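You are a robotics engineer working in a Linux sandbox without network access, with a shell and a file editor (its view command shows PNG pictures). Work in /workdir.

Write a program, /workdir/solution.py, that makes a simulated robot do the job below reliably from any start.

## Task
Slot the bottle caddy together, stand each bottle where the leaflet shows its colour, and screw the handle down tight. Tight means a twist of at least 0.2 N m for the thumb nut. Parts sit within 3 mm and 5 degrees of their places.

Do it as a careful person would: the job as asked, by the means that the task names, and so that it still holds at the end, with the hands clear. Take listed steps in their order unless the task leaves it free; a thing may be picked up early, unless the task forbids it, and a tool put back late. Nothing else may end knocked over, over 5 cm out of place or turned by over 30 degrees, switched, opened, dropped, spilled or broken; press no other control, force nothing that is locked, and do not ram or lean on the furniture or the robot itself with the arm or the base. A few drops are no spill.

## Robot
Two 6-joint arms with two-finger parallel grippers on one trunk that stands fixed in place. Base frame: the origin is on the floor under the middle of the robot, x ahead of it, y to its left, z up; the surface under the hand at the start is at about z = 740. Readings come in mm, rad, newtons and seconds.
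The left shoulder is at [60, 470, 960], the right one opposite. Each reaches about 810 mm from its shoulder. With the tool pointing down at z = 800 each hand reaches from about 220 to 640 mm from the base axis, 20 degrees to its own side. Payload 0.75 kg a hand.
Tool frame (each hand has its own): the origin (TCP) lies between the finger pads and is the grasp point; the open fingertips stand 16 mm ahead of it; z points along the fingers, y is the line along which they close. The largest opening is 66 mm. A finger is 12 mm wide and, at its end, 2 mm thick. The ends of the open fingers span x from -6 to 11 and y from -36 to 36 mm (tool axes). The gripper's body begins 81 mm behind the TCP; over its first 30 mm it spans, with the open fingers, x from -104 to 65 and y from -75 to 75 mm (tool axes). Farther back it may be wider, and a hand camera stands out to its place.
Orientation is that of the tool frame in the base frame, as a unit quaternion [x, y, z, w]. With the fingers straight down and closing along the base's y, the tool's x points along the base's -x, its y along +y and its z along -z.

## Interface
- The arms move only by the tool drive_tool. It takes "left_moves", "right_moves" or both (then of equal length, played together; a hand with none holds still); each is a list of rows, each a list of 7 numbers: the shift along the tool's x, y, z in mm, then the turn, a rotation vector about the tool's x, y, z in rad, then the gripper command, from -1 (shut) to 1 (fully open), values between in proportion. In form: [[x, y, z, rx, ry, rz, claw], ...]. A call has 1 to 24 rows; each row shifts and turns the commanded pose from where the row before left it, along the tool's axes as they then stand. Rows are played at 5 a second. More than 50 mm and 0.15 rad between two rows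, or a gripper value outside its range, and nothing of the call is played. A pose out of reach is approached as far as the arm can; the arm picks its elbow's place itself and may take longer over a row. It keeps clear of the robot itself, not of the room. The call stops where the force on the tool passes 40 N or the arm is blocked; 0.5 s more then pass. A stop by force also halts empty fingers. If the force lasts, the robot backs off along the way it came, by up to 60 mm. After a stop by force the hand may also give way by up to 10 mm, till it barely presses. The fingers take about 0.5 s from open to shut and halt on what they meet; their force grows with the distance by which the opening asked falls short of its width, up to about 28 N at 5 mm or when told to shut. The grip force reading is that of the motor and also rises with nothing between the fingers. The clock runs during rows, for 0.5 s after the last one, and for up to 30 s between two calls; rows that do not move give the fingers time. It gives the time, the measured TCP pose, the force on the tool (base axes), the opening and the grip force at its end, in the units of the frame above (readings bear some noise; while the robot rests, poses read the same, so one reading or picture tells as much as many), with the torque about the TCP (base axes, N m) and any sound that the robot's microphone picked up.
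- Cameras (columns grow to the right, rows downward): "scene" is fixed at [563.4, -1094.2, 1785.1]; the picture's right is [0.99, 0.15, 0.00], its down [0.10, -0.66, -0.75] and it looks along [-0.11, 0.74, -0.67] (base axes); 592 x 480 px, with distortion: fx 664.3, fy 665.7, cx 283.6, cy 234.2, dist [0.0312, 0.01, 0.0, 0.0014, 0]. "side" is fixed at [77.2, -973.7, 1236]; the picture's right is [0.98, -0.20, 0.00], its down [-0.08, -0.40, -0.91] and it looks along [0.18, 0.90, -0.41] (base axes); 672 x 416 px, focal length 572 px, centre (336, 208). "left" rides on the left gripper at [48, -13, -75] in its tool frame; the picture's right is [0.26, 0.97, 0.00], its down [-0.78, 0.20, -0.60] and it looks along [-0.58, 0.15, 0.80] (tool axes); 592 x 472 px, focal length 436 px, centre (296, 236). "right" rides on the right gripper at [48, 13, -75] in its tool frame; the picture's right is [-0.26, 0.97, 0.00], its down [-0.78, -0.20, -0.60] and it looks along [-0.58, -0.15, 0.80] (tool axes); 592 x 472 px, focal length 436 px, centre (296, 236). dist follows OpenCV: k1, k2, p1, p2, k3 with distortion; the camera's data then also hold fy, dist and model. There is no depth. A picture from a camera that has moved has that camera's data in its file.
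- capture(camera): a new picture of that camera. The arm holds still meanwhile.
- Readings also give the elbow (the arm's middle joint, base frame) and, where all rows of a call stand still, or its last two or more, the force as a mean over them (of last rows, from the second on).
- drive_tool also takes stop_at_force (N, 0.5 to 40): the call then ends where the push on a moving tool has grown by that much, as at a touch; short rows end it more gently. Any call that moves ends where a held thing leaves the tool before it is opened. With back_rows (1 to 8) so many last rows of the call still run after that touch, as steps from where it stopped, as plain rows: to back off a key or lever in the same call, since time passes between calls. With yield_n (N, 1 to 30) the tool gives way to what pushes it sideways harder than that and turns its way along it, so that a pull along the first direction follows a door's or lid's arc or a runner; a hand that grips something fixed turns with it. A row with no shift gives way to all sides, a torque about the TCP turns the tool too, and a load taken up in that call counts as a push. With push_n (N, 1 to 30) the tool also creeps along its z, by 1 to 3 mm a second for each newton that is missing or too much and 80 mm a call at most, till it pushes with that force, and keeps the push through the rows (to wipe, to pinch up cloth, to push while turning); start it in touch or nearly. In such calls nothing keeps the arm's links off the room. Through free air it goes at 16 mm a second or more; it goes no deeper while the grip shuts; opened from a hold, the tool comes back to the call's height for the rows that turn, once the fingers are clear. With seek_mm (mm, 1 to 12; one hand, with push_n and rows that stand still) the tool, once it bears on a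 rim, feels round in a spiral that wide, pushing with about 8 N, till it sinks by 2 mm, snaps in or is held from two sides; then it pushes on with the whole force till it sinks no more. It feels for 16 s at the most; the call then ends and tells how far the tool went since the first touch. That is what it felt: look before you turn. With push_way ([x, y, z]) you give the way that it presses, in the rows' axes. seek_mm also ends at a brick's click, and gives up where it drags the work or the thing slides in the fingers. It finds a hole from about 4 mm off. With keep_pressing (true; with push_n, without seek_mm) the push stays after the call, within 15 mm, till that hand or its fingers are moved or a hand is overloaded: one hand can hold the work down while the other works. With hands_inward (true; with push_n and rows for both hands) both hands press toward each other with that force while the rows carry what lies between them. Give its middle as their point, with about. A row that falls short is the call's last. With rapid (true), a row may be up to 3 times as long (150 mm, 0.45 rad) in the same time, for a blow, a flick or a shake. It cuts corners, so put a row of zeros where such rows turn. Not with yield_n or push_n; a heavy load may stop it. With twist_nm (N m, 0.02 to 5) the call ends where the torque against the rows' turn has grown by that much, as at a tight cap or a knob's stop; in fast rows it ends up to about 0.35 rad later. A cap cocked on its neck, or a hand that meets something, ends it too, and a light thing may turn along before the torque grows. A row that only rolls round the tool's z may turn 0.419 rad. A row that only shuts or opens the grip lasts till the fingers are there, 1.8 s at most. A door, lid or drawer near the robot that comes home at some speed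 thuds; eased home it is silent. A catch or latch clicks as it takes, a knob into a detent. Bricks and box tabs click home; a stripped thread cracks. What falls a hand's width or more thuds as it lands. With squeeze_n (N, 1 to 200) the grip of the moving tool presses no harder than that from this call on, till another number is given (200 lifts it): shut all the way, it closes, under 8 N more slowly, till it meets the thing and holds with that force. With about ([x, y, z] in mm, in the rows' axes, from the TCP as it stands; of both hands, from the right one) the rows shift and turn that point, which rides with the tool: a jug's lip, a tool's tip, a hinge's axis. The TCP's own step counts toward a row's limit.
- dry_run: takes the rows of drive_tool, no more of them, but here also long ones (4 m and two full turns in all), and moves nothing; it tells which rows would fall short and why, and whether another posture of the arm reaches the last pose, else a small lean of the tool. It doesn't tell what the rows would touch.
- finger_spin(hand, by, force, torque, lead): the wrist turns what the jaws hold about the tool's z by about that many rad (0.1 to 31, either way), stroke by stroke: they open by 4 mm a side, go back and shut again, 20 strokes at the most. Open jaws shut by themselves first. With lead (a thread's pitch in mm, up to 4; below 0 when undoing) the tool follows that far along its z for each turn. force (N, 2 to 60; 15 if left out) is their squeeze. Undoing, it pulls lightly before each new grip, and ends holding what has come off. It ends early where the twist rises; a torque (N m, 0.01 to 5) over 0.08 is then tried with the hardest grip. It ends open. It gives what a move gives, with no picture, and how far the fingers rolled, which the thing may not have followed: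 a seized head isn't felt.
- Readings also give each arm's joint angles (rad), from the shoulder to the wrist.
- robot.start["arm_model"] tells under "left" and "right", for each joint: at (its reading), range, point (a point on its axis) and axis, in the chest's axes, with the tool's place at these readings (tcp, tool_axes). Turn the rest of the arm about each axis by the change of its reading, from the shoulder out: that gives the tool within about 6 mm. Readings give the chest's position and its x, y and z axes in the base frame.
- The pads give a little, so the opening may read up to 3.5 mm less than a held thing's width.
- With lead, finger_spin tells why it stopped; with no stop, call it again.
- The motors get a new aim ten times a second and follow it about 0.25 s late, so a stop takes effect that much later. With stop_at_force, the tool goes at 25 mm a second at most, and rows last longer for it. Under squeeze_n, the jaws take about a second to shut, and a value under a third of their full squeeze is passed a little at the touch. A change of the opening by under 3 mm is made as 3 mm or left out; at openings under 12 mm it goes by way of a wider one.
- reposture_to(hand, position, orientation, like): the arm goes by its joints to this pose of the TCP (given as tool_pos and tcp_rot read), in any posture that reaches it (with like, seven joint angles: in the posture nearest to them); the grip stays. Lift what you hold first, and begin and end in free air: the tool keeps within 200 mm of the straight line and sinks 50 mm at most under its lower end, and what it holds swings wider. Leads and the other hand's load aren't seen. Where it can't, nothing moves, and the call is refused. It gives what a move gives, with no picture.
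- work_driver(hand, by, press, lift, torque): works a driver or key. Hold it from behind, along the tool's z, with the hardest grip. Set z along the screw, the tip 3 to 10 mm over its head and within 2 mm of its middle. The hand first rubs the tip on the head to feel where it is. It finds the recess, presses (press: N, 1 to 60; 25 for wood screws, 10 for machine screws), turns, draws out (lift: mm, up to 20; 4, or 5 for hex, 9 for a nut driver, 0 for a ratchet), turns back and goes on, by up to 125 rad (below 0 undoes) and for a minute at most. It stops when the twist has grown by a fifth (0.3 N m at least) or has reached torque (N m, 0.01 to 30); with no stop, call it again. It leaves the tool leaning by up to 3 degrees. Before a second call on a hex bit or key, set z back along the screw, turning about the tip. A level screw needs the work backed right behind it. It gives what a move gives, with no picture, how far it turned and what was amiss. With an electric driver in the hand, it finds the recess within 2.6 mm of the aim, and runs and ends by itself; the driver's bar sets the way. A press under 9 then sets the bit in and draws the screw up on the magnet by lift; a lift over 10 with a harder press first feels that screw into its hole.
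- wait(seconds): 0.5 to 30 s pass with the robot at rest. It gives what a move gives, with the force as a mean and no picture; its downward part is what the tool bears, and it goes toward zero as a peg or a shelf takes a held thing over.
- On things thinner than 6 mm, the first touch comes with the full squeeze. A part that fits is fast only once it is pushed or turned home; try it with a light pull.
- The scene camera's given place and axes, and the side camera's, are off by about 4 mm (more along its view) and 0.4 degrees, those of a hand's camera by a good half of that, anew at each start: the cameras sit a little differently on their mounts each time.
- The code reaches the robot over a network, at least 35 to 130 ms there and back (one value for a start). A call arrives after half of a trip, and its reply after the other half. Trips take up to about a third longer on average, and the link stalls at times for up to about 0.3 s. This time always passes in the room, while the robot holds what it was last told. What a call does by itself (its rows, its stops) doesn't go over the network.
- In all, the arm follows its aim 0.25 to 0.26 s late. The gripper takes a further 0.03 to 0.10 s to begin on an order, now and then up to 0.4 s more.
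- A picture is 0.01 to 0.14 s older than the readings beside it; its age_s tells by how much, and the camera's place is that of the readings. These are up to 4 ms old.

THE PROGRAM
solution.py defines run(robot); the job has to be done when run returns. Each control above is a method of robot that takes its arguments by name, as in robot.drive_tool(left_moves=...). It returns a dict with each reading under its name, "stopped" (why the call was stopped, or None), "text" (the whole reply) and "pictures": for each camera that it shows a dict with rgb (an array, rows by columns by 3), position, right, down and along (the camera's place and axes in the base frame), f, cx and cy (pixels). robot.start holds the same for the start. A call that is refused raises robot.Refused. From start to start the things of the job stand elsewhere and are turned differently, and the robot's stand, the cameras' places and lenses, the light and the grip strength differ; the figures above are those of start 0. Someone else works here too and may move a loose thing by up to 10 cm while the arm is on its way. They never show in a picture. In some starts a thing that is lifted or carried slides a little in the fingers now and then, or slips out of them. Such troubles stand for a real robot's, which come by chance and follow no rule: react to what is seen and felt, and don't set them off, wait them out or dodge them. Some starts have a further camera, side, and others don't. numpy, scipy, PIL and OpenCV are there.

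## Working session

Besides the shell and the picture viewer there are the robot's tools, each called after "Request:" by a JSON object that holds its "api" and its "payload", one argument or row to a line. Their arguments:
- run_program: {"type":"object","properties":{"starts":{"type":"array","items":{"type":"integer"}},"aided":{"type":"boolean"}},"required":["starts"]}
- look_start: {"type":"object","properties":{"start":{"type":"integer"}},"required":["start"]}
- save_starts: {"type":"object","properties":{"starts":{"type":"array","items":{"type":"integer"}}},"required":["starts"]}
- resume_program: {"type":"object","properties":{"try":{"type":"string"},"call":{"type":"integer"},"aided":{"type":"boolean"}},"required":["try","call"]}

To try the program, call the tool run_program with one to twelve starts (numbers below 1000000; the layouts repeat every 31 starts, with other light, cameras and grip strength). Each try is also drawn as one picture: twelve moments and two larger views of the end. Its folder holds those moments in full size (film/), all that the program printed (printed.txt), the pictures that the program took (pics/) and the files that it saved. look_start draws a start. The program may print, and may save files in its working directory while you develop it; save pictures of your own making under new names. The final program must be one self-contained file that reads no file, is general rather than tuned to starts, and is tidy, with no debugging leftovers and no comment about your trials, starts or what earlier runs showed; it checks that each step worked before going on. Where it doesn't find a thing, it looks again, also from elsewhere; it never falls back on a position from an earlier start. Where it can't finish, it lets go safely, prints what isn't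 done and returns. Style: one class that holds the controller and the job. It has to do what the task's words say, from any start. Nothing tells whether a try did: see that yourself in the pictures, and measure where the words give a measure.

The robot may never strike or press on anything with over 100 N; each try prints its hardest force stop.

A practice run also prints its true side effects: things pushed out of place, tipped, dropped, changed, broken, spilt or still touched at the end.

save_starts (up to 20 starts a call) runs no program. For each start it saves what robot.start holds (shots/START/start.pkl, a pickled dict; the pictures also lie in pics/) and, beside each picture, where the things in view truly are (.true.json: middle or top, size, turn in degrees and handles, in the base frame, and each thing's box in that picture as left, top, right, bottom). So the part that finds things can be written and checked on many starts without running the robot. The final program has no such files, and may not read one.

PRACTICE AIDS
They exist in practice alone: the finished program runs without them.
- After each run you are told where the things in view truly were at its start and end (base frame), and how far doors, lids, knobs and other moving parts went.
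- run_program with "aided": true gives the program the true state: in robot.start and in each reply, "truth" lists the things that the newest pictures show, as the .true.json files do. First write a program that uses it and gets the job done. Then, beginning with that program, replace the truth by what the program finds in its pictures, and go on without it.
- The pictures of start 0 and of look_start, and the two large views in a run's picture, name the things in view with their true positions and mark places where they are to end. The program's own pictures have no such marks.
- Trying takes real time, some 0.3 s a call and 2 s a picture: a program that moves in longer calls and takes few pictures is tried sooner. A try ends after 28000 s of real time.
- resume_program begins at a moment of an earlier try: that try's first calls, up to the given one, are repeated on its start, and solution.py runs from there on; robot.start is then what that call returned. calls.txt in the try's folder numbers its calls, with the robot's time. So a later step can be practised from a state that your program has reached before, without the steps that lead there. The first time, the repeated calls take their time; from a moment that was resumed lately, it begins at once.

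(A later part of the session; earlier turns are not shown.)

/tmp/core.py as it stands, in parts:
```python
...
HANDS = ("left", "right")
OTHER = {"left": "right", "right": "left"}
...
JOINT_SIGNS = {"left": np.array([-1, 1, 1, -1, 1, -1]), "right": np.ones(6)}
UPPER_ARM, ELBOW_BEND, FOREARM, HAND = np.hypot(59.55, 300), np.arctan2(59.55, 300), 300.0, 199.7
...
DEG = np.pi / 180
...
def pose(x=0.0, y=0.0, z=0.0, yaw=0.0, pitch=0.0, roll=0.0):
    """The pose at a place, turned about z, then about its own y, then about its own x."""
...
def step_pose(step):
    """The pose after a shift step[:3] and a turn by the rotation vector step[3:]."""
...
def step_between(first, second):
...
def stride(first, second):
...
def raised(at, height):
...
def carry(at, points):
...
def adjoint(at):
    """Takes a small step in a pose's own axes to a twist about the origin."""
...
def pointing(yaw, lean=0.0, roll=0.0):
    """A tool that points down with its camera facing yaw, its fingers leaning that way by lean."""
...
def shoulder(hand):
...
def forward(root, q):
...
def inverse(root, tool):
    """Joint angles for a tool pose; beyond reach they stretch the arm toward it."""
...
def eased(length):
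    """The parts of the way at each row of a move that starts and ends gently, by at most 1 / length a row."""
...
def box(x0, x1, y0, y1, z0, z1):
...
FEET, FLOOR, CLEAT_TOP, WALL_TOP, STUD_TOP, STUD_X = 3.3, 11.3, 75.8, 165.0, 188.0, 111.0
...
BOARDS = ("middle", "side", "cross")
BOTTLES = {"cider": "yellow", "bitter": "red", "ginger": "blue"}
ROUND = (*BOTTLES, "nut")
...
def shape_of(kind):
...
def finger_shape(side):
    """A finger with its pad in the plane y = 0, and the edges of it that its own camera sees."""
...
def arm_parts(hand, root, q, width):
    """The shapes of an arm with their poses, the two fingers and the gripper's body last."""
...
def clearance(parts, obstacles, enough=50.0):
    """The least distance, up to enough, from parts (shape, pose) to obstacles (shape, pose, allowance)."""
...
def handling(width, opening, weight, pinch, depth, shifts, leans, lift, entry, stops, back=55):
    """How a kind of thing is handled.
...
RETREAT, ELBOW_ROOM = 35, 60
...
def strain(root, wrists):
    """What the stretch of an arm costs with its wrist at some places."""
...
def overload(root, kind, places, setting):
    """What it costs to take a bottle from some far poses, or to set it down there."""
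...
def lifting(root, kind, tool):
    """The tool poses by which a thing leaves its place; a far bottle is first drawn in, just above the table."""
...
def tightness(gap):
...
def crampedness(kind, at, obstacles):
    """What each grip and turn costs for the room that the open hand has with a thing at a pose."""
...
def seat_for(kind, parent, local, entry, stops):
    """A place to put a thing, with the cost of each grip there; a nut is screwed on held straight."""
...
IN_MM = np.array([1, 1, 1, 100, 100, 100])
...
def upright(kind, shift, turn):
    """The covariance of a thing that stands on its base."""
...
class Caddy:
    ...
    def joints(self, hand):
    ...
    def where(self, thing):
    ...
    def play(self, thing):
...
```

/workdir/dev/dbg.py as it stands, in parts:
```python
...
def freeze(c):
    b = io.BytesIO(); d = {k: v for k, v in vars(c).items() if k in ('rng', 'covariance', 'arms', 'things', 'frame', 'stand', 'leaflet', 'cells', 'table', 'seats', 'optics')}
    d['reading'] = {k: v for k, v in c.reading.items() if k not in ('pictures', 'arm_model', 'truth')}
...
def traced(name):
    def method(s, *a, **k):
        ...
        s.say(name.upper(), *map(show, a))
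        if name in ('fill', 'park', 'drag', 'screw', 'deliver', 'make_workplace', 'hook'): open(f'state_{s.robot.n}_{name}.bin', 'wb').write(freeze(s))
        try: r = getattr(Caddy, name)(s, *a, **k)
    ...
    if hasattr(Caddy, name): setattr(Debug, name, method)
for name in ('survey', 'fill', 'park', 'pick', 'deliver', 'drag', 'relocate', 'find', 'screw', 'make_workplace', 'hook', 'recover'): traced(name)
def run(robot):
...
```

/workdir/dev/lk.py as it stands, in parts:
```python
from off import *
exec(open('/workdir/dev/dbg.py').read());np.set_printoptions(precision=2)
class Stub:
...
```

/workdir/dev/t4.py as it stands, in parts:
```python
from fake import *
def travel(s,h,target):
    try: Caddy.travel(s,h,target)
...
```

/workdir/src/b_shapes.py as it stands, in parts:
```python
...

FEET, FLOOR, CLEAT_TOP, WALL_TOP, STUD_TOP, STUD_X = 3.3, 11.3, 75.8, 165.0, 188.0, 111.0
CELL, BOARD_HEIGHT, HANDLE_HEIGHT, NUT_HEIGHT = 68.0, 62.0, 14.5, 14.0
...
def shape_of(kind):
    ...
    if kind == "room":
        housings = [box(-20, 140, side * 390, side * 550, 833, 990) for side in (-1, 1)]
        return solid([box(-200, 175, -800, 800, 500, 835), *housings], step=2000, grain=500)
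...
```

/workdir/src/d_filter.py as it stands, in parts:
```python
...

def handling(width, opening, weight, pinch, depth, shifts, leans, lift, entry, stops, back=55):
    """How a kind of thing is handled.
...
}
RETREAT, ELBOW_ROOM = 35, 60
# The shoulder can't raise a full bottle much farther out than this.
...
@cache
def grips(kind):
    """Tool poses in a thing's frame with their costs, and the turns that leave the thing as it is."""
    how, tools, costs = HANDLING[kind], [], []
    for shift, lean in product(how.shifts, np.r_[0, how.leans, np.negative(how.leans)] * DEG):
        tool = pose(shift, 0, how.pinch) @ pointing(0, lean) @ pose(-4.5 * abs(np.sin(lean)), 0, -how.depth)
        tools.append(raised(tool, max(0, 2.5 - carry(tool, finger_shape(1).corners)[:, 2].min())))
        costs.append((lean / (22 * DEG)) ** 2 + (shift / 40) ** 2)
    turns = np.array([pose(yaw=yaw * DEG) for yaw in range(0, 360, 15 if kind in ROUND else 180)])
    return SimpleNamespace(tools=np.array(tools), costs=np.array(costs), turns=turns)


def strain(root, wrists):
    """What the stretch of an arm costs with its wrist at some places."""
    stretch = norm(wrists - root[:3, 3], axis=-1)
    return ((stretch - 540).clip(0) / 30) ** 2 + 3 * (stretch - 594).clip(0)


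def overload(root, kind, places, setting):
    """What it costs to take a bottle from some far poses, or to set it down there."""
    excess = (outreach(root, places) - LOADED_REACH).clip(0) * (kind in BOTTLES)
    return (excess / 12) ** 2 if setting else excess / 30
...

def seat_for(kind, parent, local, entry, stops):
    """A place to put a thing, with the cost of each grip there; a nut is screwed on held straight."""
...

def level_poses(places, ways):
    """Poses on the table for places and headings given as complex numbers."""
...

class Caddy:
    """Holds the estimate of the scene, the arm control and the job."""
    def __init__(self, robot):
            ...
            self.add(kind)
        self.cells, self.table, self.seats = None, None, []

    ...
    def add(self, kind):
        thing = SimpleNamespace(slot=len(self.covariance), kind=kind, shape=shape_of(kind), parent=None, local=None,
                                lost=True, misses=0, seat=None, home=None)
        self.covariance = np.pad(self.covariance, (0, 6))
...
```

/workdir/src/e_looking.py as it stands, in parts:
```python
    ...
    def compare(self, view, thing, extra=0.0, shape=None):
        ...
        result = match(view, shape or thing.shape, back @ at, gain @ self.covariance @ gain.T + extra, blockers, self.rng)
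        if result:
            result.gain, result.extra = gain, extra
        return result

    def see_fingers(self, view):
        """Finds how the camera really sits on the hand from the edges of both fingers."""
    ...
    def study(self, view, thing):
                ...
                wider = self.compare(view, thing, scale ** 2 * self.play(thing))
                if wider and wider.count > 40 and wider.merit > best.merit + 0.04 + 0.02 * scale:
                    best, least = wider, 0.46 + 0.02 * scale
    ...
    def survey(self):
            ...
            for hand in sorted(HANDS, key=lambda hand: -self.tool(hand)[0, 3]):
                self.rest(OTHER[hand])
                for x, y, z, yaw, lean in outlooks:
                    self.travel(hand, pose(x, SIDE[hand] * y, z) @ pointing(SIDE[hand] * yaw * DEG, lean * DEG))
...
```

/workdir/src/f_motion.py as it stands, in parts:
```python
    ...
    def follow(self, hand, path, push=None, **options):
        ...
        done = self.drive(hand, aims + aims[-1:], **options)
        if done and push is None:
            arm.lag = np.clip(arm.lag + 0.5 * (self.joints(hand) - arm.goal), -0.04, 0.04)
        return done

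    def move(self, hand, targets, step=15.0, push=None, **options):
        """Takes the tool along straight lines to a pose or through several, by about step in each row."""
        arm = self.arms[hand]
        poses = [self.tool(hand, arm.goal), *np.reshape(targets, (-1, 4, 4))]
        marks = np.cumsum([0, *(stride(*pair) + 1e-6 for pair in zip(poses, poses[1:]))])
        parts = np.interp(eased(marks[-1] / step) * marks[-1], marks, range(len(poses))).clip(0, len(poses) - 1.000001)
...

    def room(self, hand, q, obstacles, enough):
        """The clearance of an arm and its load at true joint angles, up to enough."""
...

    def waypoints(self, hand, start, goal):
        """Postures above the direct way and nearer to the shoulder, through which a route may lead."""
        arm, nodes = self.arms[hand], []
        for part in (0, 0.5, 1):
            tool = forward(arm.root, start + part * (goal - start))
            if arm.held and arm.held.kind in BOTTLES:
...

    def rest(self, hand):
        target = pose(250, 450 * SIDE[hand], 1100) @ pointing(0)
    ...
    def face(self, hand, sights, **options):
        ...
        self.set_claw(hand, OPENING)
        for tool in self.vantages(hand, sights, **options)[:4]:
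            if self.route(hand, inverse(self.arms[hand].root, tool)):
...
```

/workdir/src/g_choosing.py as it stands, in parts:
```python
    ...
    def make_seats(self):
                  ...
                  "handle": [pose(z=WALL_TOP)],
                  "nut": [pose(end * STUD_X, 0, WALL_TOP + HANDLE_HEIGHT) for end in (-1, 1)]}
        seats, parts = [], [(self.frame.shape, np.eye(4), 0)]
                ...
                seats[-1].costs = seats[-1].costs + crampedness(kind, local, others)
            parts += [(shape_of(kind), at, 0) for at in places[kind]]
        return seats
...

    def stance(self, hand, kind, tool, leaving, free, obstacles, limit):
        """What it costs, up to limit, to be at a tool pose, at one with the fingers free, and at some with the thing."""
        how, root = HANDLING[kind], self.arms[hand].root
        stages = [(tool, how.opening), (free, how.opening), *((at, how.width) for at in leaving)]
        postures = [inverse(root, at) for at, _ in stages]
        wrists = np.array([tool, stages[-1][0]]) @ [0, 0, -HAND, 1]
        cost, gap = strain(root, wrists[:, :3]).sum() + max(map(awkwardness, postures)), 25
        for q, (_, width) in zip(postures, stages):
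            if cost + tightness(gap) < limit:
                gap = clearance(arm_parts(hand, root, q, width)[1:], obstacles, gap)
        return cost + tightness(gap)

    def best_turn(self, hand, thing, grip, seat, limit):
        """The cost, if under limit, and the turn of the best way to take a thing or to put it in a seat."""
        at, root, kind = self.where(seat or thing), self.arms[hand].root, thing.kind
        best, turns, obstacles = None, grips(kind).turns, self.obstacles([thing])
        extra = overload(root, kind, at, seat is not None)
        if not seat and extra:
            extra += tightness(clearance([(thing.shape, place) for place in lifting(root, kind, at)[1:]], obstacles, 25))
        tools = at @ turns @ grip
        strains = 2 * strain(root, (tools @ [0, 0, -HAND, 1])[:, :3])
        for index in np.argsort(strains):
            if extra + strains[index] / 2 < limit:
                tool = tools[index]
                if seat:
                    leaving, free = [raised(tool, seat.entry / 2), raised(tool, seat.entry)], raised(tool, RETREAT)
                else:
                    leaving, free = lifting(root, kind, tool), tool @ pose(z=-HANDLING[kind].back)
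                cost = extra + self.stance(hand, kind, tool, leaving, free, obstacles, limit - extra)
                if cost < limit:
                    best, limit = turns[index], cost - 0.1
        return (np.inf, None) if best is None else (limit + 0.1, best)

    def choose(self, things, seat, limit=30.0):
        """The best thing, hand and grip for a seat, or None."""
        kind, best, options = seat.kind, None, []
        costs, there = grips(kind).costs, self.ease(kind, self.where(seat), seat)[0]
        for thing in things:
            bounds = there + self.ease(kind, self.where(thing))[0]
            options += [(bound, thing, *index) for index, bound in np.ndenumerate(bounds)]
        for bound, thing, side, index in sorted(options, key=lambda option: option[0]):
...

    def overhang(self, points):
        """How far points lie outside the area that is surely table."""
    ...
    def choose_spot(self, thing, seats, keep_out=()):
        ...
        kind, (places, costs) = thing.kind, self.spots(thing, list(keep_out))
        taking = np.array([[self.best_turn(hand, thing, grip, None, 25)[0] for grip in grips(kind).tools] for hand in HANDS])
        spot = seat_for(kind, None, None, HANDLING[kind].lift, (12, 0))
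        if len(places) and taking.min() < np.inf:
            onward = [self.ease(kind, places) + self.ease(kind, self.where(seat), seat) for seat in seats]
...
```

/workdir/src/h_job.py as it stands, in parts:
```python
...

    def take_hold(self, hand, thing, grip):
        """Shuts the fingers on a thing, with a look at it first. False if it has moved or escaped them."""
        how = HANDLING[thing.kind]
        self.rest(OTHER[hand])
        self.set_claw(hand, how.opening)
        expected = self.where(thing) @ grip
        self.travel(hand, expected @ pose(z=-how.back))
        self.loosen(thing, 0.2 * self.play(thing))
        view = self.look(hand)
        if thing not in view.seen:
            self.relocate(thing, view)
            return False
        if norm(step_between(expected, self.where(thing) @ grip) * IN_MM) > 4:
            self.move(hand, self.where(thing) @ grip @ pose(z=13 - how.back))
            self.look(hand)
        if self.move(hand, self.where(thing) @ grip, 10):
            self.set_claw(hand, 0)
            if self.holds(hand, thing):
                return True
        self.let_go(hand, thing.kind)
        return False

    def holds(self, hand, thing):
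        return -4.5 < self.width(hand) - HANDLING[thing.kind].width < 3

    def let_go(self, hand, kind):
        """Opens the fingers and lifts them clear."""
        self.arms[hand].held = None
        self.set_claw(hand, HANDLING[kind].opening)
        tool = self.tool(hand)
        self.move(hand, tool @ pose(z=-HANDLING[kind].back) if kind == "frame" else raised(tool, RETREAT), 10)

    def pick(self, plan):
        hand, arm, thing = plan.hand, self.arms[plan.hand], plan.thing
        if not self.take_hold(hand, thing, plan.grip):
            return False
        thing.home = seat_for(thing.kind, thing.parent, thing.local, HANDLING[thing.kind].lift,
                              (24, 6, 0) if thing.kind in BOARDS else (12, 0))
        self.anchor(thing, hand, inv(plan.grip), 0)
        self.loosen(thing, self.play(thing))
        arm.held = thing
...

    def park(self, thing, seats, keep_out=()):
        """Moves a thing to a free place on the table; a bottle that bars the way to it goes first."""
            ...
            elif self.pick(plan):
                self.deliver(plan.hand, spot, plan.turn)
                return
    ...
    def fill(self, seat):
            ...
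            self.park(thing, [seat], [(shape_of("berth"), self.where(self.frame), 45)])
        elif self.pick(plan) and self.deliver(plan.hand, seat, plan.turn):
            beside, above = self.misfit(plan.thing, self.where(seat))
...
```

```bash
cd /workdir/dev; cat > /tmp/e.py <<'EOF'
from ed import *
sub(B,"housings = [box(-20, 140, side * 390, side * 550, 833, 990) for side in (-1, 1)]","housings = [box(-20, 148, side * 382, side * 558, 833, 995) for side in (-1, 1)]")
between(D,"def handling(","RETREAT, ELBOW_ROOM",'''def handling(width, opening, weight, pinch, depth, shifts, leans, lift, entry, stops, aim, back=55):
    """How a kind of thing is handled.

    The fingers come from back along their axis, and meet it at the height pinch, depth ahead of the TCP.
    It leaves its place by lift, comes to its seat from entry above, and at each stop is aimed to within aim.
    """
    return SimpleNamespace(**locals())


HANDLING = {
    "middle": handling(6, 22, 0.5, 45, 5, (0, -15, 15), (10, 20, 30), 75, 190, (162, 143, 73, 53, 0), 2),
    "side": handling(6, 22, 0.5, 45, 5, (0, -15, 15), (10, 20, 30, 40), 75, 120, (96, 76, 53, 0), 2),
    "cross": handling(6, 22, 0.5, 45, 5, (-42, -34, -26, 26, 34, 42), (15, 23, 30, 38), 75, 85, (70, 50, 20, 0), 2),
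    **{kind: handling(29, 48, 3.7, 141, 0, (0,), (15, 25, 35, 45), 35, 155, (72, 45, 6, 0), 1.5) for kind in BOTTLES},
    "handle": handling(24, 62, 0.5, 7.5, 11, (0, -25, 25, -50, 50), (10, 20, 30, 40), 35, 45, (29, 14, 0), 1.5),
    "nut": handling(26, 48, 0.4, 9.5, 9.5, (0,), (15, 30, 45), 35, 30, (7, 0), 0.6),
    "frame": handling(12, 44, 0, 125, 0, (0,), (10, 20, 30, 40), 0, 0, (), 0, 105),
}
''')
between(D,"@cache\ndef grips","def strain(",'''@cache
def grips(kind):
    """Tool poses in a thing's frame with their costs, and the turns that leave the thing as it is.

    Rough grips reach farther but only serve to move a thing on the table: askew on the handle, leaning on a nut.
    """
    how, tools = HANDLING[kind], []
    angles = list(product(how.shifts, np.r_[0, how.leans, np.negative(how.leans)], [0]))
    if kind == "handle":
        angles += product([0], (-43, -33, 33, 43), (-38, -22, 22, 38))
    for shift, lean, skew in angles:
        tool = (pose(shift, 0, how.pinch) @ pointing(skew * DEG, lean * DEG)
                @ pose(-4.5 * abs(np.sin(lean * DEG)), 0, -how.depth))
        tools.append(raised(tool, max(0, 2.5 - carry(tool, finger_shape(1).corners)[:, 2].min())))
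    turns = np.array([pose(yaw=yaw * DEG) for yaw in range(0, 360, 15 if kind in ROUND else 180)])
    return SimpleNamespace(tools=np.array(tools), costs=np.square(np.divide(angles, (40, 22, 16))).sum(1), turns=turns,
                           rough=np.array(angles)[:, 1 if kind == "nut" else 2] != 0)


''')
between(D,"def seat_for(","def level_poses",'''def seat_for(kind, parent, local, entry, stops, aim):
    """A place to put a thing, with the cost of each grip there."""
    return SimpleNamespace(**locals(), costs=grips(kind).costs[:, None], thing=None)


def spot_for(kind, parent, local):
    """A place outside the caddy to put a thing."""
    return seat_for(kind, parent, local, HANDLING[kind].lift, (24, 6, 0) if kind in BOARDS else (12, 0),
                    1.5 if kind in BOARDS else 5)


''')
sub(D,"self.cells, self.table, self.seats = None, None, []","self.cells, self.table, self.seats, self.snags = None, None, [], []")
sub(D,"lost=True, misses=0, seat=None, home=None)","lost=True, misses=0, home=None)")
sub(E,'''        if result:
            result.gain, result.extra = gain, extra
''','''        if result:
            result.gain, result.extra = gain, extra
            if thing.kind in BOTTLES and thing.parent in HANDS:
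                result.noise += swing(0.05 if thing.parent == view.hand else 0.005)
''')
sub(D,'''class Caddy:''','''def swing(angle):
    """The covariance of a bottle that swings about its cap."""
    gain = adjoint(pose(z=HANDLING["cider"].pinch))[:, 3:5]
    return angle ** 2 * gain @ gain.T


class Caddy:''')
sub(E,"wider.merit > best.merit + 0.04 + 0.02 * scale:","wider.merit > best.merit + 0.15 * best.fit + 0.02 * scale:")
sub(F,'''        if done and push is None:
            arm.lag = np.clip(arm.lag + 0.5 * (self.joints(hand) - arm.goal), -0.04, 0.04)
        return done
''','''        if done and push is None:
            self.trim(hand)
        return done

    def trim(self, hand):
        """Learns from how far an arm has come to rest off its goal."""
        arm = self.arms[hand]
        arm.lag = np.clip(arm.lag + 0.5 * (self.joints(hand) - arm.goal), -0.04, 0.04)
''')
between(F,"    def room(","    def waypoints",'''    def room(self, hand, q, obstacles, enough, width=None):
        """The clearance, up to enough, at true joint angles of an arm with its load, or empty at some width.

        The robot keeps clear of its own body by the angles that it reads.
        """
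        arm = self.arms[hand]
        parts, as_read = (arm_parts(hand, root, angles, width or self.width(hand))[1:]
                          for root, angles in ((arm.root, q), (shoulder(hand), q - arm.offset)))
        if arm.held and not width:
            parts.append((arm.held.shape, parts[-1][1] @ arm.held.local))
        return clearance(parts, obstacles, clearance(as_read, [(shape_of("room"), np.eye(4), 12)], enough))

''')
sub(F,"for part in (0, 0.5, 1):\n            tool = forward(arm.root, start","for part in (0, 0.33, 0.67, 1):\n            tool = forward(arm.root, start")
between(F,"    def travel(","    def rest(",'''    def try_travel(self, hand, target):
        """Takes the tool to a pose through free air, and tells whether there is a way."""
        arm = self.arms[hand]
        if not arm.synced:
            self.synchronise(hand)
        path = self.route(hand, inverse(arm.root, target)) or []
        for first, second in zip(path, path[1:]):
            parts = eased(self.span(hand, first, second) / (28 if arm.held else 42))
            if not self.follow(hand, [first + part * (second - first) for part in parts]):
                raise RuntimeError(f"the {hand} arm was stopped on its way")
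        return bool(path)

    def travel(self, hand, target):
        if not self.try_travel(hand, target):
            raise RuntimeError(f"the {hand} arm finds no clear way")

''')
between(F,"        for tool in self.vantages(hand, sights, **options)[:4]:",None,'''        return any(self.try_travel(hand, tool) for tool in self.vantages(hand, sights, **options)[:4])
''')
between(G,'''                  "nut": [pose(end''',"            parts += [(shape_of(kind), at, 0) for at in places[kind]]",'''                  "nut": [pose(end * STUD_X, 0, THREAD_TOP) for end in (-1, 1)]}
        seats, parts = [], [(self.frame.shape, np.eye(4), 0)]
        for kind in places:
            for local in places[kind]:
                how, others = HANDLING[kind], parts + [(shape_of(kind), at, 0) for at in places[kind] if at is not local]
                seat = seat_for(kind, self.frame, local, how.entry, how.stops, how.aim)
                seat.costs = np.where(grips(kind).rough[:, None], np.inf, seat.costs + crampedness(kind, local, others))
                seats.append(seat)
''')
sub(B,"FEET, FLOOR, CLEAT_TOP, WALL_TOP, STUD_TOP, STUD_X = 3.3, 11.3, 75.8, 165.0, 188.0, 111.0","FEET, FLOOR, CLEAT_TOP, WALL_TOP, THREAD_TOP, STUD_TOP, STUD_X = 3.3, 11.3, 75.8, 165.0, 185.6, 188.0, 111.0")
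between(G,"    def stance(","    def overhang",'''    def stance(self, hand, kind, tool, leaving, free, obstacles, limit):
        """What it costs, up to limit, to be at a tool pose, at one with the fingers free, and at some with the thing."""
        how, root = HANDLING[kind], self.arms[hand].root
        stages = [(tool, how.opening), (free, how.opening), *((at, how.width) for at in leaving)]
        postures = [inverse(root, at) for at, _ in stages]
        wrists = np.array([tool, stages[-1][0]]) @ [0, 0, -HAND, 1]
        cost, gap = strain(root, wrists[:, :3]).sum() + max(map(awkwardness, postures)), 25
        cost += sum(4 for side, snag in self.snags if side == hand and stride(snag, tool) < 100)
        for q, (_, width) in zip(postures, stages):
            if cost + tightness(gap) < limit:
                gap = self.room(hand, q, obstacles, gap, width)
        return cost + tightness(gap)

    def ways(self, hand, thing, grip, seat, limit, since=None, spare=0.0):
        """The costs, under limit, and turns in which to take a thing or to put it in a seat, the best first.

        Those are left out that cost more than spare over the best; rolling the wrist from the pose since costs too.
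        """
        at, root, kind = self.where(seat or thing), self.arms[hand].root, thing.kind
        ways, turns, obstacles = [], grips(kind).turns, self.obstacles([thing])
        tools = at @ turns @ grip
        extras = np.full(len(tools), overload(root, kind, at, seat is not None))
        if not seat and extras[0]:
            extras += tightness(clearance([(thing.shape, place) for place in lifting(root, kind, at)[1:]], obstacles, 25))
        if since is not None:
            extras += [0.15 * (inverse(root, tool)[5] - inverse(root, since)[5]) ** 2 for tool in tools]
        bounds = extras + strain(root, (tools @ [0, 0, -HAND, 1])[:, :3])
        for index in np.argsort(bounds):
            if bounds[index] < limit:
                tool = tools[index]
                if seat:
                    leaving, free = [raised(tool, seat.entry / 2), raised(tool, seat.entry)], raised(tool, RETREAT)
                else:
                    leaving, free = lifting(root, kind, tool), tool @ pose(z=-HANDLING[kind].back)
                cost = extras[index] + self.stance(hand, kind, tool, leaving, free, obstacles, limit - extras[index])
                if cost < limit:
                    ways.append((cost, turns[index]))
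                    limit = min(limit, cost - 0.1 + spare)
        return sorted(ways, key=lambda way: way[0])

    def choose(self, things, seat, limit=30.0):
        """The best thing, hand and grip for a seat, or None."""
        kind, best, options = seat.kind, None, []
        costs, there = grips(kind).costs, self.ease(kind, self.where(seat), seat)[0]
        for thing in things:
            bounds = there + self.ease(kind, self.where(thing))[0]
            options += [(bound, thing, *index) for index, bound in np.ndenumerate(bounds)]
        for bound, thing, side, index in sorted(options, key=lambda option: option[0]):
            hand, grip = HANDS[side], grips(kind).tools[index]
            for taking, turn in self.ways(hand, thing, grip, None, limit - there[side, index])[:1] if bound < limit else ():
                since = self.where(thing) @ turn @ grip
                for setting, _ in self.ways(hand, thing, grip, seat, limit - costs[index] - taking, since)[:1]:
                    limit = costs[index] + taking + setting
                    best = SimpleNamespace(thing=thing, hand=hand, grip=turn @ grip, cost=limit)
        return best

''')
sub(G,'''        taking = np.array([[self.best_turn(hand, thing, grip, None, 25)[0] for grip in grips(kind).tools] for hand in HANDS])
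        spot = seat_for(kind, None, None, HANDLING[kind].lift, (12, 0))
''','''        taking = np.array([[min((cost for cost, _ in self.ways(hand, thing, grip, None, 25)), default=np.inf)
                            for grip in grips(kind).tools] for hand in HANDS])
        spot = spot_for(kind, None, None)
''')
between(H,"    def take_hold(","    def park(",'''    def take_hold(self, hand, thing, grip):
        """Shuts the fingers on a thing, with a look at it first. False if it has moved or escaped them."""
        how = HANDLING[thing.kind]
        expected = self.where(thing) @ grip
        self.venture = (hand, expected)
        if norm((self.tool(OTHER[hand]) - expected)[:3, 3]) < 220 or stride(self.tool(hand), expected) > 60:
            self.rest(OTHER[hand])
        self.set_claw(hand, how.opening)
        self.travel(hand, expected @ pose(z=-how.back))
        self.loosen(thing, 0.2 * self.play(thing))
        view = self.look(hand)
        if thing not in view.seen:
            self.relocate(thing, view)
            return False
        if norm(step_between(expected, self.where(thing) @ grip) * IN_MM) > 4:
            self.move(hand, self.where(thing) @ grip @ pose(z=13 - how.back))
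            self.look(hand)
        if self.move(hand, self.where(thing) @ grip, 10):
            self.set_claw(hand, 0)
            if self.holds(hand, thing):
                return True
        self.snags.append(self.venture)
        self.let_go(hand, thing.kind)
        return False

    def holds(self, hand, thing):
        return HANDLING[thing.kind].width - 4.5 < self.width(hand) < HANDLING[thing.kind].opening - 4

    def let_go(self, hand, kind):
        """Opens the fingers and lifts them clear."""
        self.arms[hand].held = None
        self.set_claw(hand, HANDLING[kind].opening)
        tool = self.tool(hand)
        self.move(hand, tool @ pose(z=-HANDLING[kind].back) if kind == "frame" else raised(tool, RETREAT), 10)

    def attach(self, hand, thing, grip):
        """Notes that a thing is now held; the pads have centred it, and have squared it unless it is a bottle."""
        free = thing.kind in BOTTLES
        off = step_between(grip, inv(self.where(thing)) @ self.tool(hand)) * [1, 0, 1, free, 1, free]
        self.anchor(thing, hand, inv(grip @ step_pose(off)), upright(thing.kind, 0, 0.6 * grip[0, 1]))
        self.loosen(thing, 0.3 * self.play(thing))
        self.arms[hand].held = thing

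    def pick(self, plan):
        hand, arm, thing = plan.hand, self.arms[plan.hand], plan.thing
        if not self.take_hold(hand, thing, plan.grip):
            return False
        path = lifting(arm.root, thing.kind, self.tool(hand, arm.goal))
        thing.home = spot_for(thing.kind, thing.parent, thing.local)
        thing.home.local = pose(*(path[-1] - self.tool(hand, arm.goal))[:2, 3]) @ thing.local
        self.attach(hand, thing, plan.grip)
        if not self.move(hand, path, 10):
            raise RuntimeError(f"the {hand} arm can't lift the {thing.kind}")
        self.watch(hand, [hand])
        return True

    def check_load(self, hand):
        arm = self.arms[hand]
        if not self.holds(hand, arm.held):
            thing, arm.held = arm.held, None
            self.reparent(thing, None, 0)
            thing.lost = True
            raise RuntimeError(f"the {thing.kind} slipped out of the {hand} hand")

    def misfit(self, thing, at):
        """How far a thing's lower ends lie beside and above those of a pose, at the most."""
        ends = np.outer((-1, 1), (0 if thing.shape.round else thing.shape.high[0], 0, 0))
        misses = [carry(inv(at @ turn) @ self.where(thing), ends) - ends for turn in (np.eye(4), pose(yaw=np.pi))]
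        miss = min(misses, key=norm)
        return norm(miss[:, :2], axis=1).max(), miss[:, 2].max()

    def watch(self, hand, hands):
        """Looks at a held thing, which may have shifted in the fingers, with some hands."""
        self.check_load(hand)
        self.loosen(self.arms[hand].held, 0.1 * self.play(self.arms[hand].held))
        self.loosen(self.frame, upright("frame", 0.3, 0.003) * np.diag([1, 1, 0, 0, 0, 1]))
        for each in hands:
            self.look(each)

    def approach(self, hand, seat):
        """Carries a held thing to above a seat, and gives the turn in which it is to go in."""
        thing = self.arms[hand].held
        for _, turn in self.ways(hand, thing, inv(thing.local), seat, 60, self.tool(hand), 8)[:5]:
            self.venture = (hand, self.where(seat) @ turn @ inv(thing.local))
            if self.try_travel(hand, raised(self.venture[1], seat.entry)):
                return turn
        raise RuntimeError(f"the {hand} arm can't bring the {thing.kind} to its place")

    def lower(self, hand, seat, turn, stops, hands):
        """Takes a held thing down from stop to stop, aiming anew at each, and back up by one where it catches."""
        thing, index, aims, at = self.arms[hand].held, 0, 0, turn
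        for _ in range(30):
            height = stops[index]
            if not self.move(hand, raised(self.where(seat) @ at, height or -3) @ inv(thing.local), 8, np.zeros(3)):
                raise RuntimeError(f"the {hand} arm was stopped")
            self.watch(hand, hands)
            beside, above = self.misfit(thing, raised(self.where(seat) @ at, height))
            if index and above > (5 if height else 8 if seat.parent is None else 1.3 if thing.kind == "nut" else 2.5):
                index, aims, at = index - 1, 0, pose(*self.rng.normal(0, 0.5 * seat.aim, 2)) @ turn
            elif height == 0:
                return
            else:
                self.trim(hand)
                index, aims = (index, aims + 1) if beside > seat.aim and aims < 3 else (index + 1, 0)
        raise RuntimeError(f"the {thing.kind} does not go into its place")

    def leave(self, hand, seat, turn, hands):
        """Lets go of a thing that rests in a seat, and tells whether it is seen there."""
        thing, at = self.arms[hand].held, self.where(seat) @ turn
        at[:2, 3] = self.where(thing)[:2, 3]
        self.anchor(thing, None, at, 0)
        self.reparent(thing, seat.parent, 0)
        self.loosen(thing, 0.5 * self.play(thing))
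        self.let_go(hand, thing.kind)
        return any([thing in self.look(each).seen for each in hands])

    def deliver(self, hand, seat):
        """Carries a held thing to a seat and leaves it there; where it has to fit, the other hand watches."""
        thing, hands = self.arms[hand].held, [hand]
        turn = self.approach(hand, seat)
        if seat.parent:
            at, root = self.where(seat) @ turn, self.arms[hand].root
            beside = arm_parts(hand, root, inverse(root, at @ inv(thing.local)), self.width(hand))
            sights = [(thing, raised(at, seat.stops[0])), (thing, at), (seat.parent, self.where(seat.parent))]
            if self.face(OTHER[hand], sights, beside=beside):
                hands.insert(0, OTHER[hand])
            self.watch(hand, hands)
        self.lower(hand, seat, turn, seat.stops, hands)
        if thing.kind == "nut" and seat.parent:
            return self.screw(hand, seat, turn, hands)
        grip = inv(thing.local)
        seen = self.leave(hand, seat, turn, hands)
        for _ in range(4 if thing.kind in BOTTLES and seat.parent else 0):
            if not seen or self.misfit(thing, self.where(seat))[0] < 2:
                break
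            seen = self.centre(hand, thing, seat, turn, grip, hands)
        return seen

    def centre(self, hand, thing, seat, turn, grip, hands):
        """Moves a bottle to the middle of its cell, lifting it only just."""
        arm = self.arms[hand]
        grip = min(grips(thing.kind).turns[:, None] @ grips(thing.kind).tools).reshape(-1, 4, 4), key=lambda tool: stride(tool, grip))
        self.move(hand, self.where(thing) @ grip, 10)
        self.set_claw(hand, 0)
        self.attach(hand, thing, grip)
        self.move(hand, raised(self.tool(hand, arm.goal), 6), 8, np.zeros(3))
        self.lower(hand, seat, turn, (6, 0), [])
        return self.leave(hand, seat, turn, hands)

    def screw(self, hand, seat, turn, hands):
        raise RuntimeError("screw")

'''.replace("min(grips(thing.kind).turns[:, None] @","min((grips(thing.kind).turns[:, None] @"))
sub(H,"self.deliver(plan.hand, spot, plan.turn)","self.deliver(plan.hand, spot)")
sub(H,"self.deliver(plan.hand, seat, plan.turn)","self.deliver(plan.hand, seat)")
sub(H,'''        if norm((self.tool(OTHER[hand]) - expected)[:3, 3]) < 220 or stride(self.tool(hand), expected) > 60:
            self.rest(OTHER[hand])
''','''        self.rest(OTHER[hand])
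''')
sub(D,"self.cells, self.table, self.seats, self.snags = None, None, [], []","self.cells, self.table, self.venture, self.seats, self.snags = None, None, None, [], []")
sub('dev/dbg.py',"'seats', 'optics')","'seats', 'snags', 'venture')")
sub('dev/dbg.py',"'make_workplace', 'hook', 'recover')","'make_workplace', 'centre', 'recover')")
sub('dev/dbg.py',"'make_workplace', 'hook')","'make_workplace', 'centre')")
EOF
./py /tmp/e.py; cat > m_n.py <<'EOF'
def GO(c):
    for t in c.things: t.shape = shape_of(t.kind)
    old = c.seats; c.seats = c.make_seats()
    for a, b in zip(old, c.seats): b.thing = a.thing
    for kind in (*BOTTLES, 'handle', 'nut'):
        for _ in range(6):
            seats = c.open_seats(kind)
            if seats: c.fill(max(seats, key=lambda seat: c.where(seat)[0, 3]))
EOF
python res.py 018_start2 270_fill m_n.py
```

```text
1898 lines
resume 018_start2 call 270
```

Request:
{"api": "resume_program", "payload": {
  "try": "018_start2",
  "call": 270
}}

```text
start 2: the program ran to its end; ended at 906 s after 344 calls; force stops 0; side effects: hb stubby ginger is still touched; hb stubby cider is still touched; picture: runs/021_start2/film.png
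truly, at the start (base frame, mm): caddy frame middle [479.0, 170.0, 834.0], turned -59.0 degrees; side board middle [286.0, 471.0, 779.0], turned -81.0 degrees; side board middle [323.0, 477.0, 779.0], turned -81.0 degrees; middle board middle [361.0, 483.0, 779.0], turned -81.0 degrees; cross board middle [398.0, 489.0, 779.0], turned -81.0 degrees; cross board middle [436.0, 495.0, 779.0], turned -81.0 degrees; bitter stubby bottle middle [277.0, -155.0, 812.0], turned -8.0 degrees; bitter stubby bottle middle [395.0, -239.0, 812.0], turned -18.0 degrees; cider stubby bottle middle [607.0, -273.0, 812.0], turned -109.0 degrees; cider stubby bottle middle [310.0, -7.0, 812.0], turned 5.0 degrees; ginger stubby bottle middle [505.0, -194.0, 812.0], turned 7.0 degrees; ginger stubby bottle middle [590.0, -32.0, 812.0], turned 40.0 degrees; handle bar middle [503.0, 506.0, 747.0], turned -92.0 degrees; thumb nut middle [234.0, 403.0, 747.0], turned 140.0 degrees; thumb nut middle [415.0, -143.0, 747.0], turned -121.0 degrees; board stand middle [361.0, 483.0, 751.0], turned -81.0 degrees
truly, at the end (base frame, mm): caddy frame middle [321.0, 45.0, 834.0], turned -88.0 degrees; side board middle [254.0, 42.0, 783.0], turned -88.0 degrees; side board middle [390.0, 47.0, 783.0], turned -88.0 degrees; middle board middle [321.0, 45.0, 783.0], turned -88.0 degrees; cross board middle [321.0, 78.0, 783.0], turned 2.0 degrees; cross board middle [323.0, 11.0, 783.0], turned 2.0 degrees; bitter stubby bottle middle [358.0, -21.0, 824.0], turned 56.0 degrees; bitter stubby bottle middle [285.0, 111.0, 824.0], turned 58.0 degrees; cider stubby bottle middle [289.0, 43.0, 824.0], turned -76.0 degrees; cider stubby bottle middle [357.0, 47.0, 825.0], turned 22.0 degrees;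 ginger stubby bottle middle [355.0, 116.0, 827.0], turned 83.0 degrees; ginger stubby bottle middle [590.0, -32.0, 812.0], turned 40.0 degrees; handle bar middle [503.0, 506.0, 747.0], turned -92.0 degrees; thumb nut middle [234.0, 403.0, 747.0], turned 140.0 degrees; thumb nut middle [415.0, -143.0, 747.0], turned -121.0 degrees; board stand middle [354.0, 482.0, 751.0], turned -80.0 degrees
fill:1779/deliver:1685/lower:1662 RuntimeError('the ginger does not go into its place')
calls 614 looks 176 cpu 80
```

```bash
cd /workdir/dev; W=150 bash lg.sh 021_start2 268 2000 | grep -v "look#" | grep -v "\] [lr] " | awk '/misfit/{printf "%s ", $0; next} {print ""; print}' | sed 's/misfit [a-z]* //g; s/ tilt /t/g' | grep -v '^$' | cut -c1-900
```

```text
[270] FILL cider[353.9 47.3 751.3]
[270] PICK cider120 left lean15 cost1 at[578.7 320.4]
[280] pick -> True
[280] DELIVER left cider[353.9 47.3 751.3]
[287] h83 [3.2 -2.3]t0.3 [290] h83 [1.8 -2.6]t0.2 [293] h83 [1.4 -1. ]t0.6 [296] h56 [0.5 1.4]t0.3 [299] h17 [0.5 -0.4]t0.3 [302] h11 [0.4 0.7]t0.4 [306] h11 [0.9 0.2]t0.0 
[306] deliver -> True
[306] h11 [0.9 0.2]t0.0 
[306] FILL cider[285.6 43.8 751.5]
[306] PICK cider102 right lean25 cost2 at[607.8 -270.8]
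[314] pick -> True
[314] DELIVER right cider[285.6 43.8 751.5]
[324] h83 [1.8 -1.8]t0.4 [327] h83 [3.5 -3.3]t0.6 [330] h83 [1.4 -2.6]t0.3 [333] h56 [2.9 0.7]t0.2 [336] h56 [1.3 -0.2]t0.0 [339] h17 [2.1 2.1]t0.3 [342] h17 [1.3 0.2]t0.1 [345] h11 [0.2 0.6]t0.2 [349] h12 [1.6 0.5]t0.0 
[349] deliver -> True
[349] h12 [1.6 0.5]t0.0 
[349] FILL bitter[356.9 -21. 751.5]
[349] PICK bitter126 left lean25 cost2 at[557.6 415.3]
[358] pick -> True
[358] DELIVER left bitter[356.9 -21. 751.5]
[367] h84 [1.3 -0.9]t0.4 [370] h57 [2.2 -1.5]t0.5 [373] h57 [2.4 -5.1]t0.4 [376] h57 [1.4 -5.2]t0.2 [379] h18 [1.4 5.4]t0.1 [382] h56 [2.2 9.7]t0.5 [385] h83 [2.2 8.8]t0.7 [388] h83 [3.6 9.3]t1.0 [391] h84 [4.4 9.4]t1.1 [394] h84 [3.1 6.6]t0.8 [397] h57 [5.3 -10.6]t0.9 [400] h57 [4.8 -10.6]t0.7 [403] h56 [1.6 -2.4]t0.5 [406] h56 [1.5 -2.3]t0.5 [409] h17 [1.6 2. ]t0.8 [412] h17 [1.1 3. ]t0.5 [415] h11 [1. 0.8]t0.3 [419] h11 [3.1 0.4]t0.0 
[419] CENTRE left bitter[358.7 -23.1 751.9] bitter[357. -20.5 751.5] 
[423] h17 [2.1 -1. ]t0.1 [424] h17 [2.2 -1. ]t0.2 [425] h17 [2.1 -1. ]t0.1 [426] h17 [2.7 -1.4]t0.3 [427] h11 [2.6 0.4]t0.4 
[431] centre -> True
[431] h11 [2.3 0.5]t0.0 
[431] CENTRE left bitter[354.9 -21.7 752. ] bitter[356.9 -20.5 751.5] 
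[435] h17 [3.6 2.2]t0.3 [436] h17 [1.9 0. ]t0.2 [437] h17 [1.6 0.1]t0.2 [438] h17 [1.7 0.2]t0.1 [439] h11 [1.3 0.7]t0.6 
[443] centre -> True
[443] h11 [2.6 0.4]t0.1 
[443] CENTRE left bitter[355.2 -18.6 751.9] bitter[356.9 -20.6 751.5] 
[447] h17 [2.2 0.6]t0.2 [448] h17 [0.7 2.9]t0.0 [449] h11 [4.7 0.5]t0.9 
[453] centre -> True
[453] h11 [0.3 0.4]t0.1 
[453] deliver -> True
[453] h11 [0.3 0.4]t0.1 
[453] FILL bitter[282.2 112. 751.5]
[453] PICK bitter108 right lean35 cost6 at[395. -237.3]
[462] pick -> True
[462] DELIVER right bitter[282.2 112. 751.5]
[471] h83 [3.1 -3.4]t0.9 [474] h83 [2.3 -4.2]t0.8 [477] h83 [2.2 5. ]t0.6 [480] h83 [1.2 4.5]t0.5 [483] h56 [4.3 -6.1]t0.6 [486] h56 [0.5 -2.2]t0.1 [489] h17 [2.1 -0.8]t0.5 [492] h17 [0.8 -1.5]t0.3 [495] h11 [1. 1.1]t0.4 [499] h11 [3.1 0.2]t0.1 
[499] CENTRE right bitter[283.5 114.3 751.7] bitter[282.1 111.6 751.5] 
[503] h17 [1.6 1.6]t0.1 [504] h17 [2.3 1.9]t0.1 [505] h17 [2.1 1.9]t0.1 [506] h17 [0.5 4.1]t0.3 [507] h11 [5.9 0.6]t0.9 
[511] centre -> True
[511] h11 [0.6 0.2]t0.0 
[511] deliver -> True
[511] h11 [0.6 0.2]t0.0 
[511] FILL ginger[350. 115. 751.4]
[511] PICK ginger132 right lean45 cost23 at[504.1 -191.9]
[519] pick -> True
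[519] DELIVER right ginger[350. 115. 751.4]
[527] h83 [1.2 -3. ]t0.9 [530] h56 [3.3 -1.5]t0.6 [533] h56 [2.7 -1.8]t0.5 [536] h56 [0.4 -1.4]t0.2 [539] h17 [2.3 1.4]t1.2 [542] h17 [2.4 5.3]t1.2 [545] h56 [1.2 6.1]t0.6 [548] h83 [6.4 8.6]t1.5 [551] h83 [4. 7.5]t0.9 [554] h83 [3.4 6.7]t0.9 [557] h83 [0.7 -0.5]t0.3 [560] h56 [7. -11.]t1.9 [563] h56 [2.8 -4.9]t0.5 [566] h56 [1.5 -4.6]t0.3 [569] h17 [2.2 -1. ]t1.5 [572] h17 [2.2 7.5]t1.0 [575] h56 [1.9 8.4]t1.0 [578] h83 [2.5 6.2]t0.3 [581] h83 [0.4 2.5]t0.2 [584] h56 [2.8 -5.2]t0.3 [587] h56 [0.8 -1.2]t0.2 [590] h17 [3.3 1.4]t1.5 [593] h17 [1.6 -1.6]t0.7 [596] h17 [1.5 3. ]t0.7 [599] h17 [1.6 3.6]t0.7 [602] h11 [1.7 2.6]t1.0 [605] h17 [1.1 3.3]t0.8 [608] h11 [1.6 2.9]t1.1 [611] h17 [1.2 0.3]t1.1 [614] h11 [2.5 5. ]t0.8 
[614] deliver RAISED the ginger does not go into its place
[614] fill RAISED the ginger does not go into its place
[614] fill:1779/deliver:1685/lower:1662 RuntimeError('the ginger does not go into its place')
```

```bash
cd /workdir/dev; cat > an6.py <<'EOF'
from off import *
def moves(run):
    f=open(glob.glob(f'/workdir/runs/{run}*/moves.pkl')[0],'rb');M=[]
    try:
        while 1: M.append(pickle.load(f))
    except EOFError: pass
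    return M
if __name__=='__main__':
  np.set_printoptions(precision=1,formatter={'float':lambda x:f'{x:5.1f}'})
  for m in moves(sys.argv[1]):
    if int(sys.argv[2])<=m['call']<=int(sys.argv[3]) and (m['held'] or len(sys.argv)>4):
        print(m['call'],len(m['cmd']),'moved',(m['q']-m['q0'])*1e3,'cmd-q',(m['cmd'][-1]-m['q'])*1e3,'q-goal',(m['q']-m['goal'])*1e3,'way',np.round(m['way']).astype(int))
EOF
./py an6.py 021_start2 360 450
```

```text
360 16 moved [-638.8 135.3 -360.4  81.7 183.5 -217.9] cmd-q [  0.5 -24.7  -5.8   0.4  -4.4  -0.2] q-goal [  2.3  15.2 -11.1  -8.0   0.6   3.1] way [-1  1 -1  1  1 -1]
365 14 moved [  1.8  -2.5 271.7 -16.5 -271.4  42.0] cmd-q [  0.1 -18.1   4.8  -3.6 -15.3   0.2] q-goal [  2.3   1.0  -0.2  -4.0   3.2   6.2] way [ 0  1  1 -1 -1  1]
368 7 moved [ -0.5  17.9  63.4  -6.2 -80.5   9.6] cmd-q [  0.5 -19.4   5.4  -9.2 -19.3   7.1] q-goal [  1.2   1.8  -0.7   3.7   5.6  -3.8] way [ 0  1  1 -1 -1  1]
371 2 moved [  0.6   0.4  12.5  -1.8 -13.5   2.5] cmd-q [  0.3 -44.2  -2.2 -12.4 -10.8   8.7] q-goal [  1.1   5.0   7.3   5.0  -5.6  -3.6] way [ 0  0  1 -1 -1  1]
374 2 moved [ -0.8   0.2  -0.3  -2.5   2.7  -0.5] cmd-q [  1.4 -46.8  -5.9 -13.3  -5.7  11.2] q-goal [ -0.2   5.3   7.1   3.4  -5.1  -4.3] way [ 0  0  1 -1  0  1]
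377 8 moved [ -0.5  34.5  45.4 -23.8 -90.1  33.4] cmd-q [  1.2 -18.6   3.8  -3.7 -12.9   0.9] q-goal [ -0.2  -5.1  -6.0  -7.9   1.7   8.1] way [ 0  1  1 -1 -1  1]
380 8 moved [  3.6 -56.1 -53.1   7.4  95.8 -17.0] cmd-q [ -1.0 -55.3  -6.5  -1.6 -16.7  -3.5] q-goal [  2.5 -11.8 -11.6  -6.2  13.5   7.6] way [ 0 -1 -1  1  1 -1]
383 7 moved [  0.0 -17.4 -58.8  12.1  71.5 -21.3] cmd-q [  2.9 -56.5  -9.8  -5.7 -10.4   5.2] q-goal [ -0.4 -10.7  -8.3  -1.9   7.3  -1.1] way [ 1 -1 -1  1  1 -1]
386 2 moved [ -0.3   0.0  -0.2  -0.1  -3.4   0.3] cmd-q [  2.9 -51.3  -2.9  -3.9 -14.4   5.3] q-goal [ -0.4 -10.6  -9.2  -2.8   5.5  -0.6] way [ 1 -1 -1  1  0 -1]
389 2 moved [  0.9  -0.1   0.4   5.1  -3.5  -0.2] cmd-q [  1.8 -33.1  -3.2  -6.7  -8.2   4.3] q-goal [  0.7 -12.2  -6.1   1.4  -1.3   0.7] way [ 1  0 -1  1  1 -1]
392 2 moved [ -0.1   0.4   7.2   0.1  -5.5  -0.4] cmd-q [  1.1 -35.9  -0.8  -6.3  -6.1   4.1] q-goal [  1.0 -10.7  -0.8   0.3  -5.0   0.5] way [ 1 -1  0  1  0 -1]
395 7 moved [ -0.7  42.3  72.8  -9.5 -79.7  19.8] cmd-q [  1.1 -12.5  -4.1 -10.5  -9.1   5.0] q-goal [  0.4  11.0  14.2   0.3  -5.3   4.4] way [ 1  1  1 -1 -1  1]
398 2 moved [  0.1  -0.2  -0.0  -2.9   0.6  -2.2] cmd-q [  1.3 -15.7 -21.9  -7.8   2.7   1.9] q-goal [  0.1   8.6  17.1  -2.5  -8.8   3.9] way [ 1  1  0 -1  0  0]
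401 2 moved [  0.2   0.0 -27.8  -0.4  25.4  -3.5] cmd-q [  1.2 -18.3 -15.2  -4.5  -9.4   0.4] q-goal [  0.2   6.9  -6.4  -3.9  10.1   2.0] way [ 1  1 -1 -1  1  0]
404 2 moved [  0.2  -0.1  -0.5   0.0   1.5   0.0] cmd-q [  0.2 -20.2 -15.1  -0.6 -10.4  -2.0] q-goal [  0.9   5.4  -3.3  -5.0   6.0   2.8] way [ 1  1 -1  0  1  0]
407 8 moved [ -0.6  34.7  65.0 -11.6 -108.5  19.7] cmd-q [  0.2 -15.3   0.8  -4.0 -15.9   4.5] q-goal [  0.4  -2.2  -1.5  -0.6   0.6  -1.7] way [ 1  1  1 -1 -1  1]
410 3 moved [  0.6 -15.3  29.8 -10.8 -38.2  13.3] cmd-q [  2.3 -50.2  -8.4  -6.1  -6.1   5.0] q-goal [ -1.3  -9.8   8.4   1.8  -9.5  -1.4] way [ 1 -1  1 -1 -1  1]
413 5 moved [ -0.3  15.5   2.8  -2.1 -17.3   2.6] cmd-q [  3.0  -6.3  -2.6  -9.8  -8.7  10.4] q-goal [ -1.5  -5.2  -1.6   4.6  -2.2  -6.1] way [ 1  1  1 -1 -1  1]
422 3 moved [ -6.0 -16.0  -0.6   6.5  15.9 -10.2] cmd-q [  2.2 -52.1  -7.1 -11.4  -2.0   7.2] q-goal [ -5.3  -4.0  -5.1   6.9   0.7  -7.8] way [-1 -1 -1  1  1 -1]
423 2 moved [ -0.4  -3.6  18.0  -1.7 -12.2  -0.0] cmd-q [  0.0 -55.0  -0.8  -6.3  -7.6   4.1] q-goal [ -3.2  -1.0   4.6   1.9  -1.7  -4.7] way [-1 -1  1  1 -1 -1]
424 2 moved [  0.5  -0.2   0.5  -1.7  -0.2   1.6] cmd-q [  1.1 -54.3  -3.6  -5.6  -6.5   4.9] q-goal [ -2.7  -1.2   5.1   0.2  -1.9  -3.2] way [-1 -1  1  1 -1 -1]
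425 2 moved [  0.0   0.0   0.0  -0.1   0.1   1.9] cmd-q [  2.5 -53.7  -6.2  -5.5  -5.7   4.5] q-goal [ -2.7  -1.2   5.1   0.1  -1.8  -1.3] way [-1 -1  1  1 -1 -1]
426 2 moved [  1.6   0.0   0.3  -0.5   3.3   1.8] cmd-q [  2.2 -53.1  -9.1  -5.1  -8.1   3.4] q-goal [ -1.1  -1.2   5.5  -0.4   1.5   0.5] way [-1 -1  1  1 -1 -1]
427 5 moved [  0.3   9.3   2.1  -9.5 -21.3  10.0] cmd-q [  2.4  -6.7  -1.6  -1.7 -10.8   2.8] q-goal [ -0.8  -3.1  -4.8  -6.1   3.5   5.2] way [-1  1  1  0 -1  1]
434 3 moved [ -0.5  -3.7 -20.5   3.1  27.4  -7.1] cmd-q [  1.4 -60.1  -1.0  -9.0 -12.1   8.7] q-goal [ -0.9   4.5 -11.6   2.4   8.1  -3.1] way [-1 -1 -1  0  1  0]
435 2 moved [  0.2   0.2   0.2   1.9  -8.7   1.7] cmd-q [  6.7 -48.2   2.0 -11.4 -13.3  15.8] q-goal [ -4.4   3.2 -12.2   4.6   3.6  -7.2] way [ 0 -1 -1  0  0  1]
436 2 moved [  2.1   0.0   7.2  -1.9  -4.8   7.4] cmd-q [  6.8 -49.9   0.9 -11.8 -10.3  12.0] q-goal [ -2.3   3.2  -5.0   2.7  -1.2   0.2] way [ 0 -1 -1  0  0  1]
437 2 moved [  1.7  -0.1  -0.4  -1.4   1.5   3.5] cmd-q [  6.3 -51.4   3.9 -11.7 -11.2   8.4] q-goal [ -0.6   3.1  -5.5   1.2   0.3   3.7] way [ 0 -1 -1  0  0  1]
438 2 moved [  0.1   0.0  -0.1   0.3  -0.2  -3.8] cmd-q [  6.5 -53.0   6.8 -12.6 -11.2  10.4] q-goal [ -0.5   3.2  -5.6   1.5   0.1  -0.1] way [ 0 -1 -1  0  0  1]
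439 5 moved [  2.2   0.2  20.5 -12.9 -22.3   2.2] cmd-q [  4.5 -10.3  14.9  -5.7 -14.5  13.6] q-goal [  1.7  -8.0   2.7  -7.6   1.0  -3.3] way [ 0  1  1 -1 -1  1]
446 3 moved [ -1.3  -3.3 -18.0   6.5  24.7   3.6] cmd-q [ -0.5 -53.2 -14.2  -3.6  -5.4  -3.0] q-goal [  2.6  -1.5   3.3  -2.1   4.2   7.1] way [ 0 -1 -1  0  1  0]
447 2 moved [  1.0   0.1   0.2  -1.7   0.1 -11.0] cmd-q [  2.3 -30.0 -15.0  -7.5  -5.2   2.7] q-goal [  0.8  -4.2   4.1   0.0   3.9  -0.5] way [ 1  0 -1 -1  1 -1]
448 2 moved [  0.1   0.0  -7.2   1.7   2.8  -0.9] cmd-q [  1.8 -28.0  -9.9  -9.2  -9.9   3.9] q-goal [  0.9  -4.2  -3.1   1.7   6.7  -1.4] way [ 1  0 -1 -1  1 -1]
449 5 moved [ -0.4  12.5  12.7  -8.4 -39.4   4.8] cmd-q [  1.7  -3.8   7.0  -5.7  -5.1  10.1] q-goal [  0.5  -3.2  -2.4  -2.6  -9.4  -2.2] way [ 1  1  1 -1 -1  1]
```

```bash
cd /workdir/dev; cat > m_q.py <<'EOF'
def MAIN(c):
    h = 'left'; c.rest('right'); c.travel(h, pose(330, 100, 1000) @ pointing(-0.6, 0.3)); a = c.arms[h]
    out = []
    def go(step, n=2):
        r = c.reading = c.robot.drive_tool(left_moves=[[*step, 1.0]] + [[0] * 6 + [1.0]] * (n - 1)); a.aim = a.aim @ step_pose(np.array(step, float))
        out.append((step, a.aim, c.joints(h), np.delete(r['left_joint angles'], 2) * JOINT_SIGNS[h]))
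    for k in range(3): go([0] * 6)
    for axis, size, count in ((5, .0015, 14), (3, .0015, 14), (0, .4, 14), (1, .4, 14)):
        for way in (1, -1):
            for k in range(count): s = [0.] * 6; s[axis] = way * size; go(s)
    pickle.dump(out, open('steps.pkl', 'wb'))
EOF
python mk.py dbg.py m_q.py
```

```text
1898 lines
```

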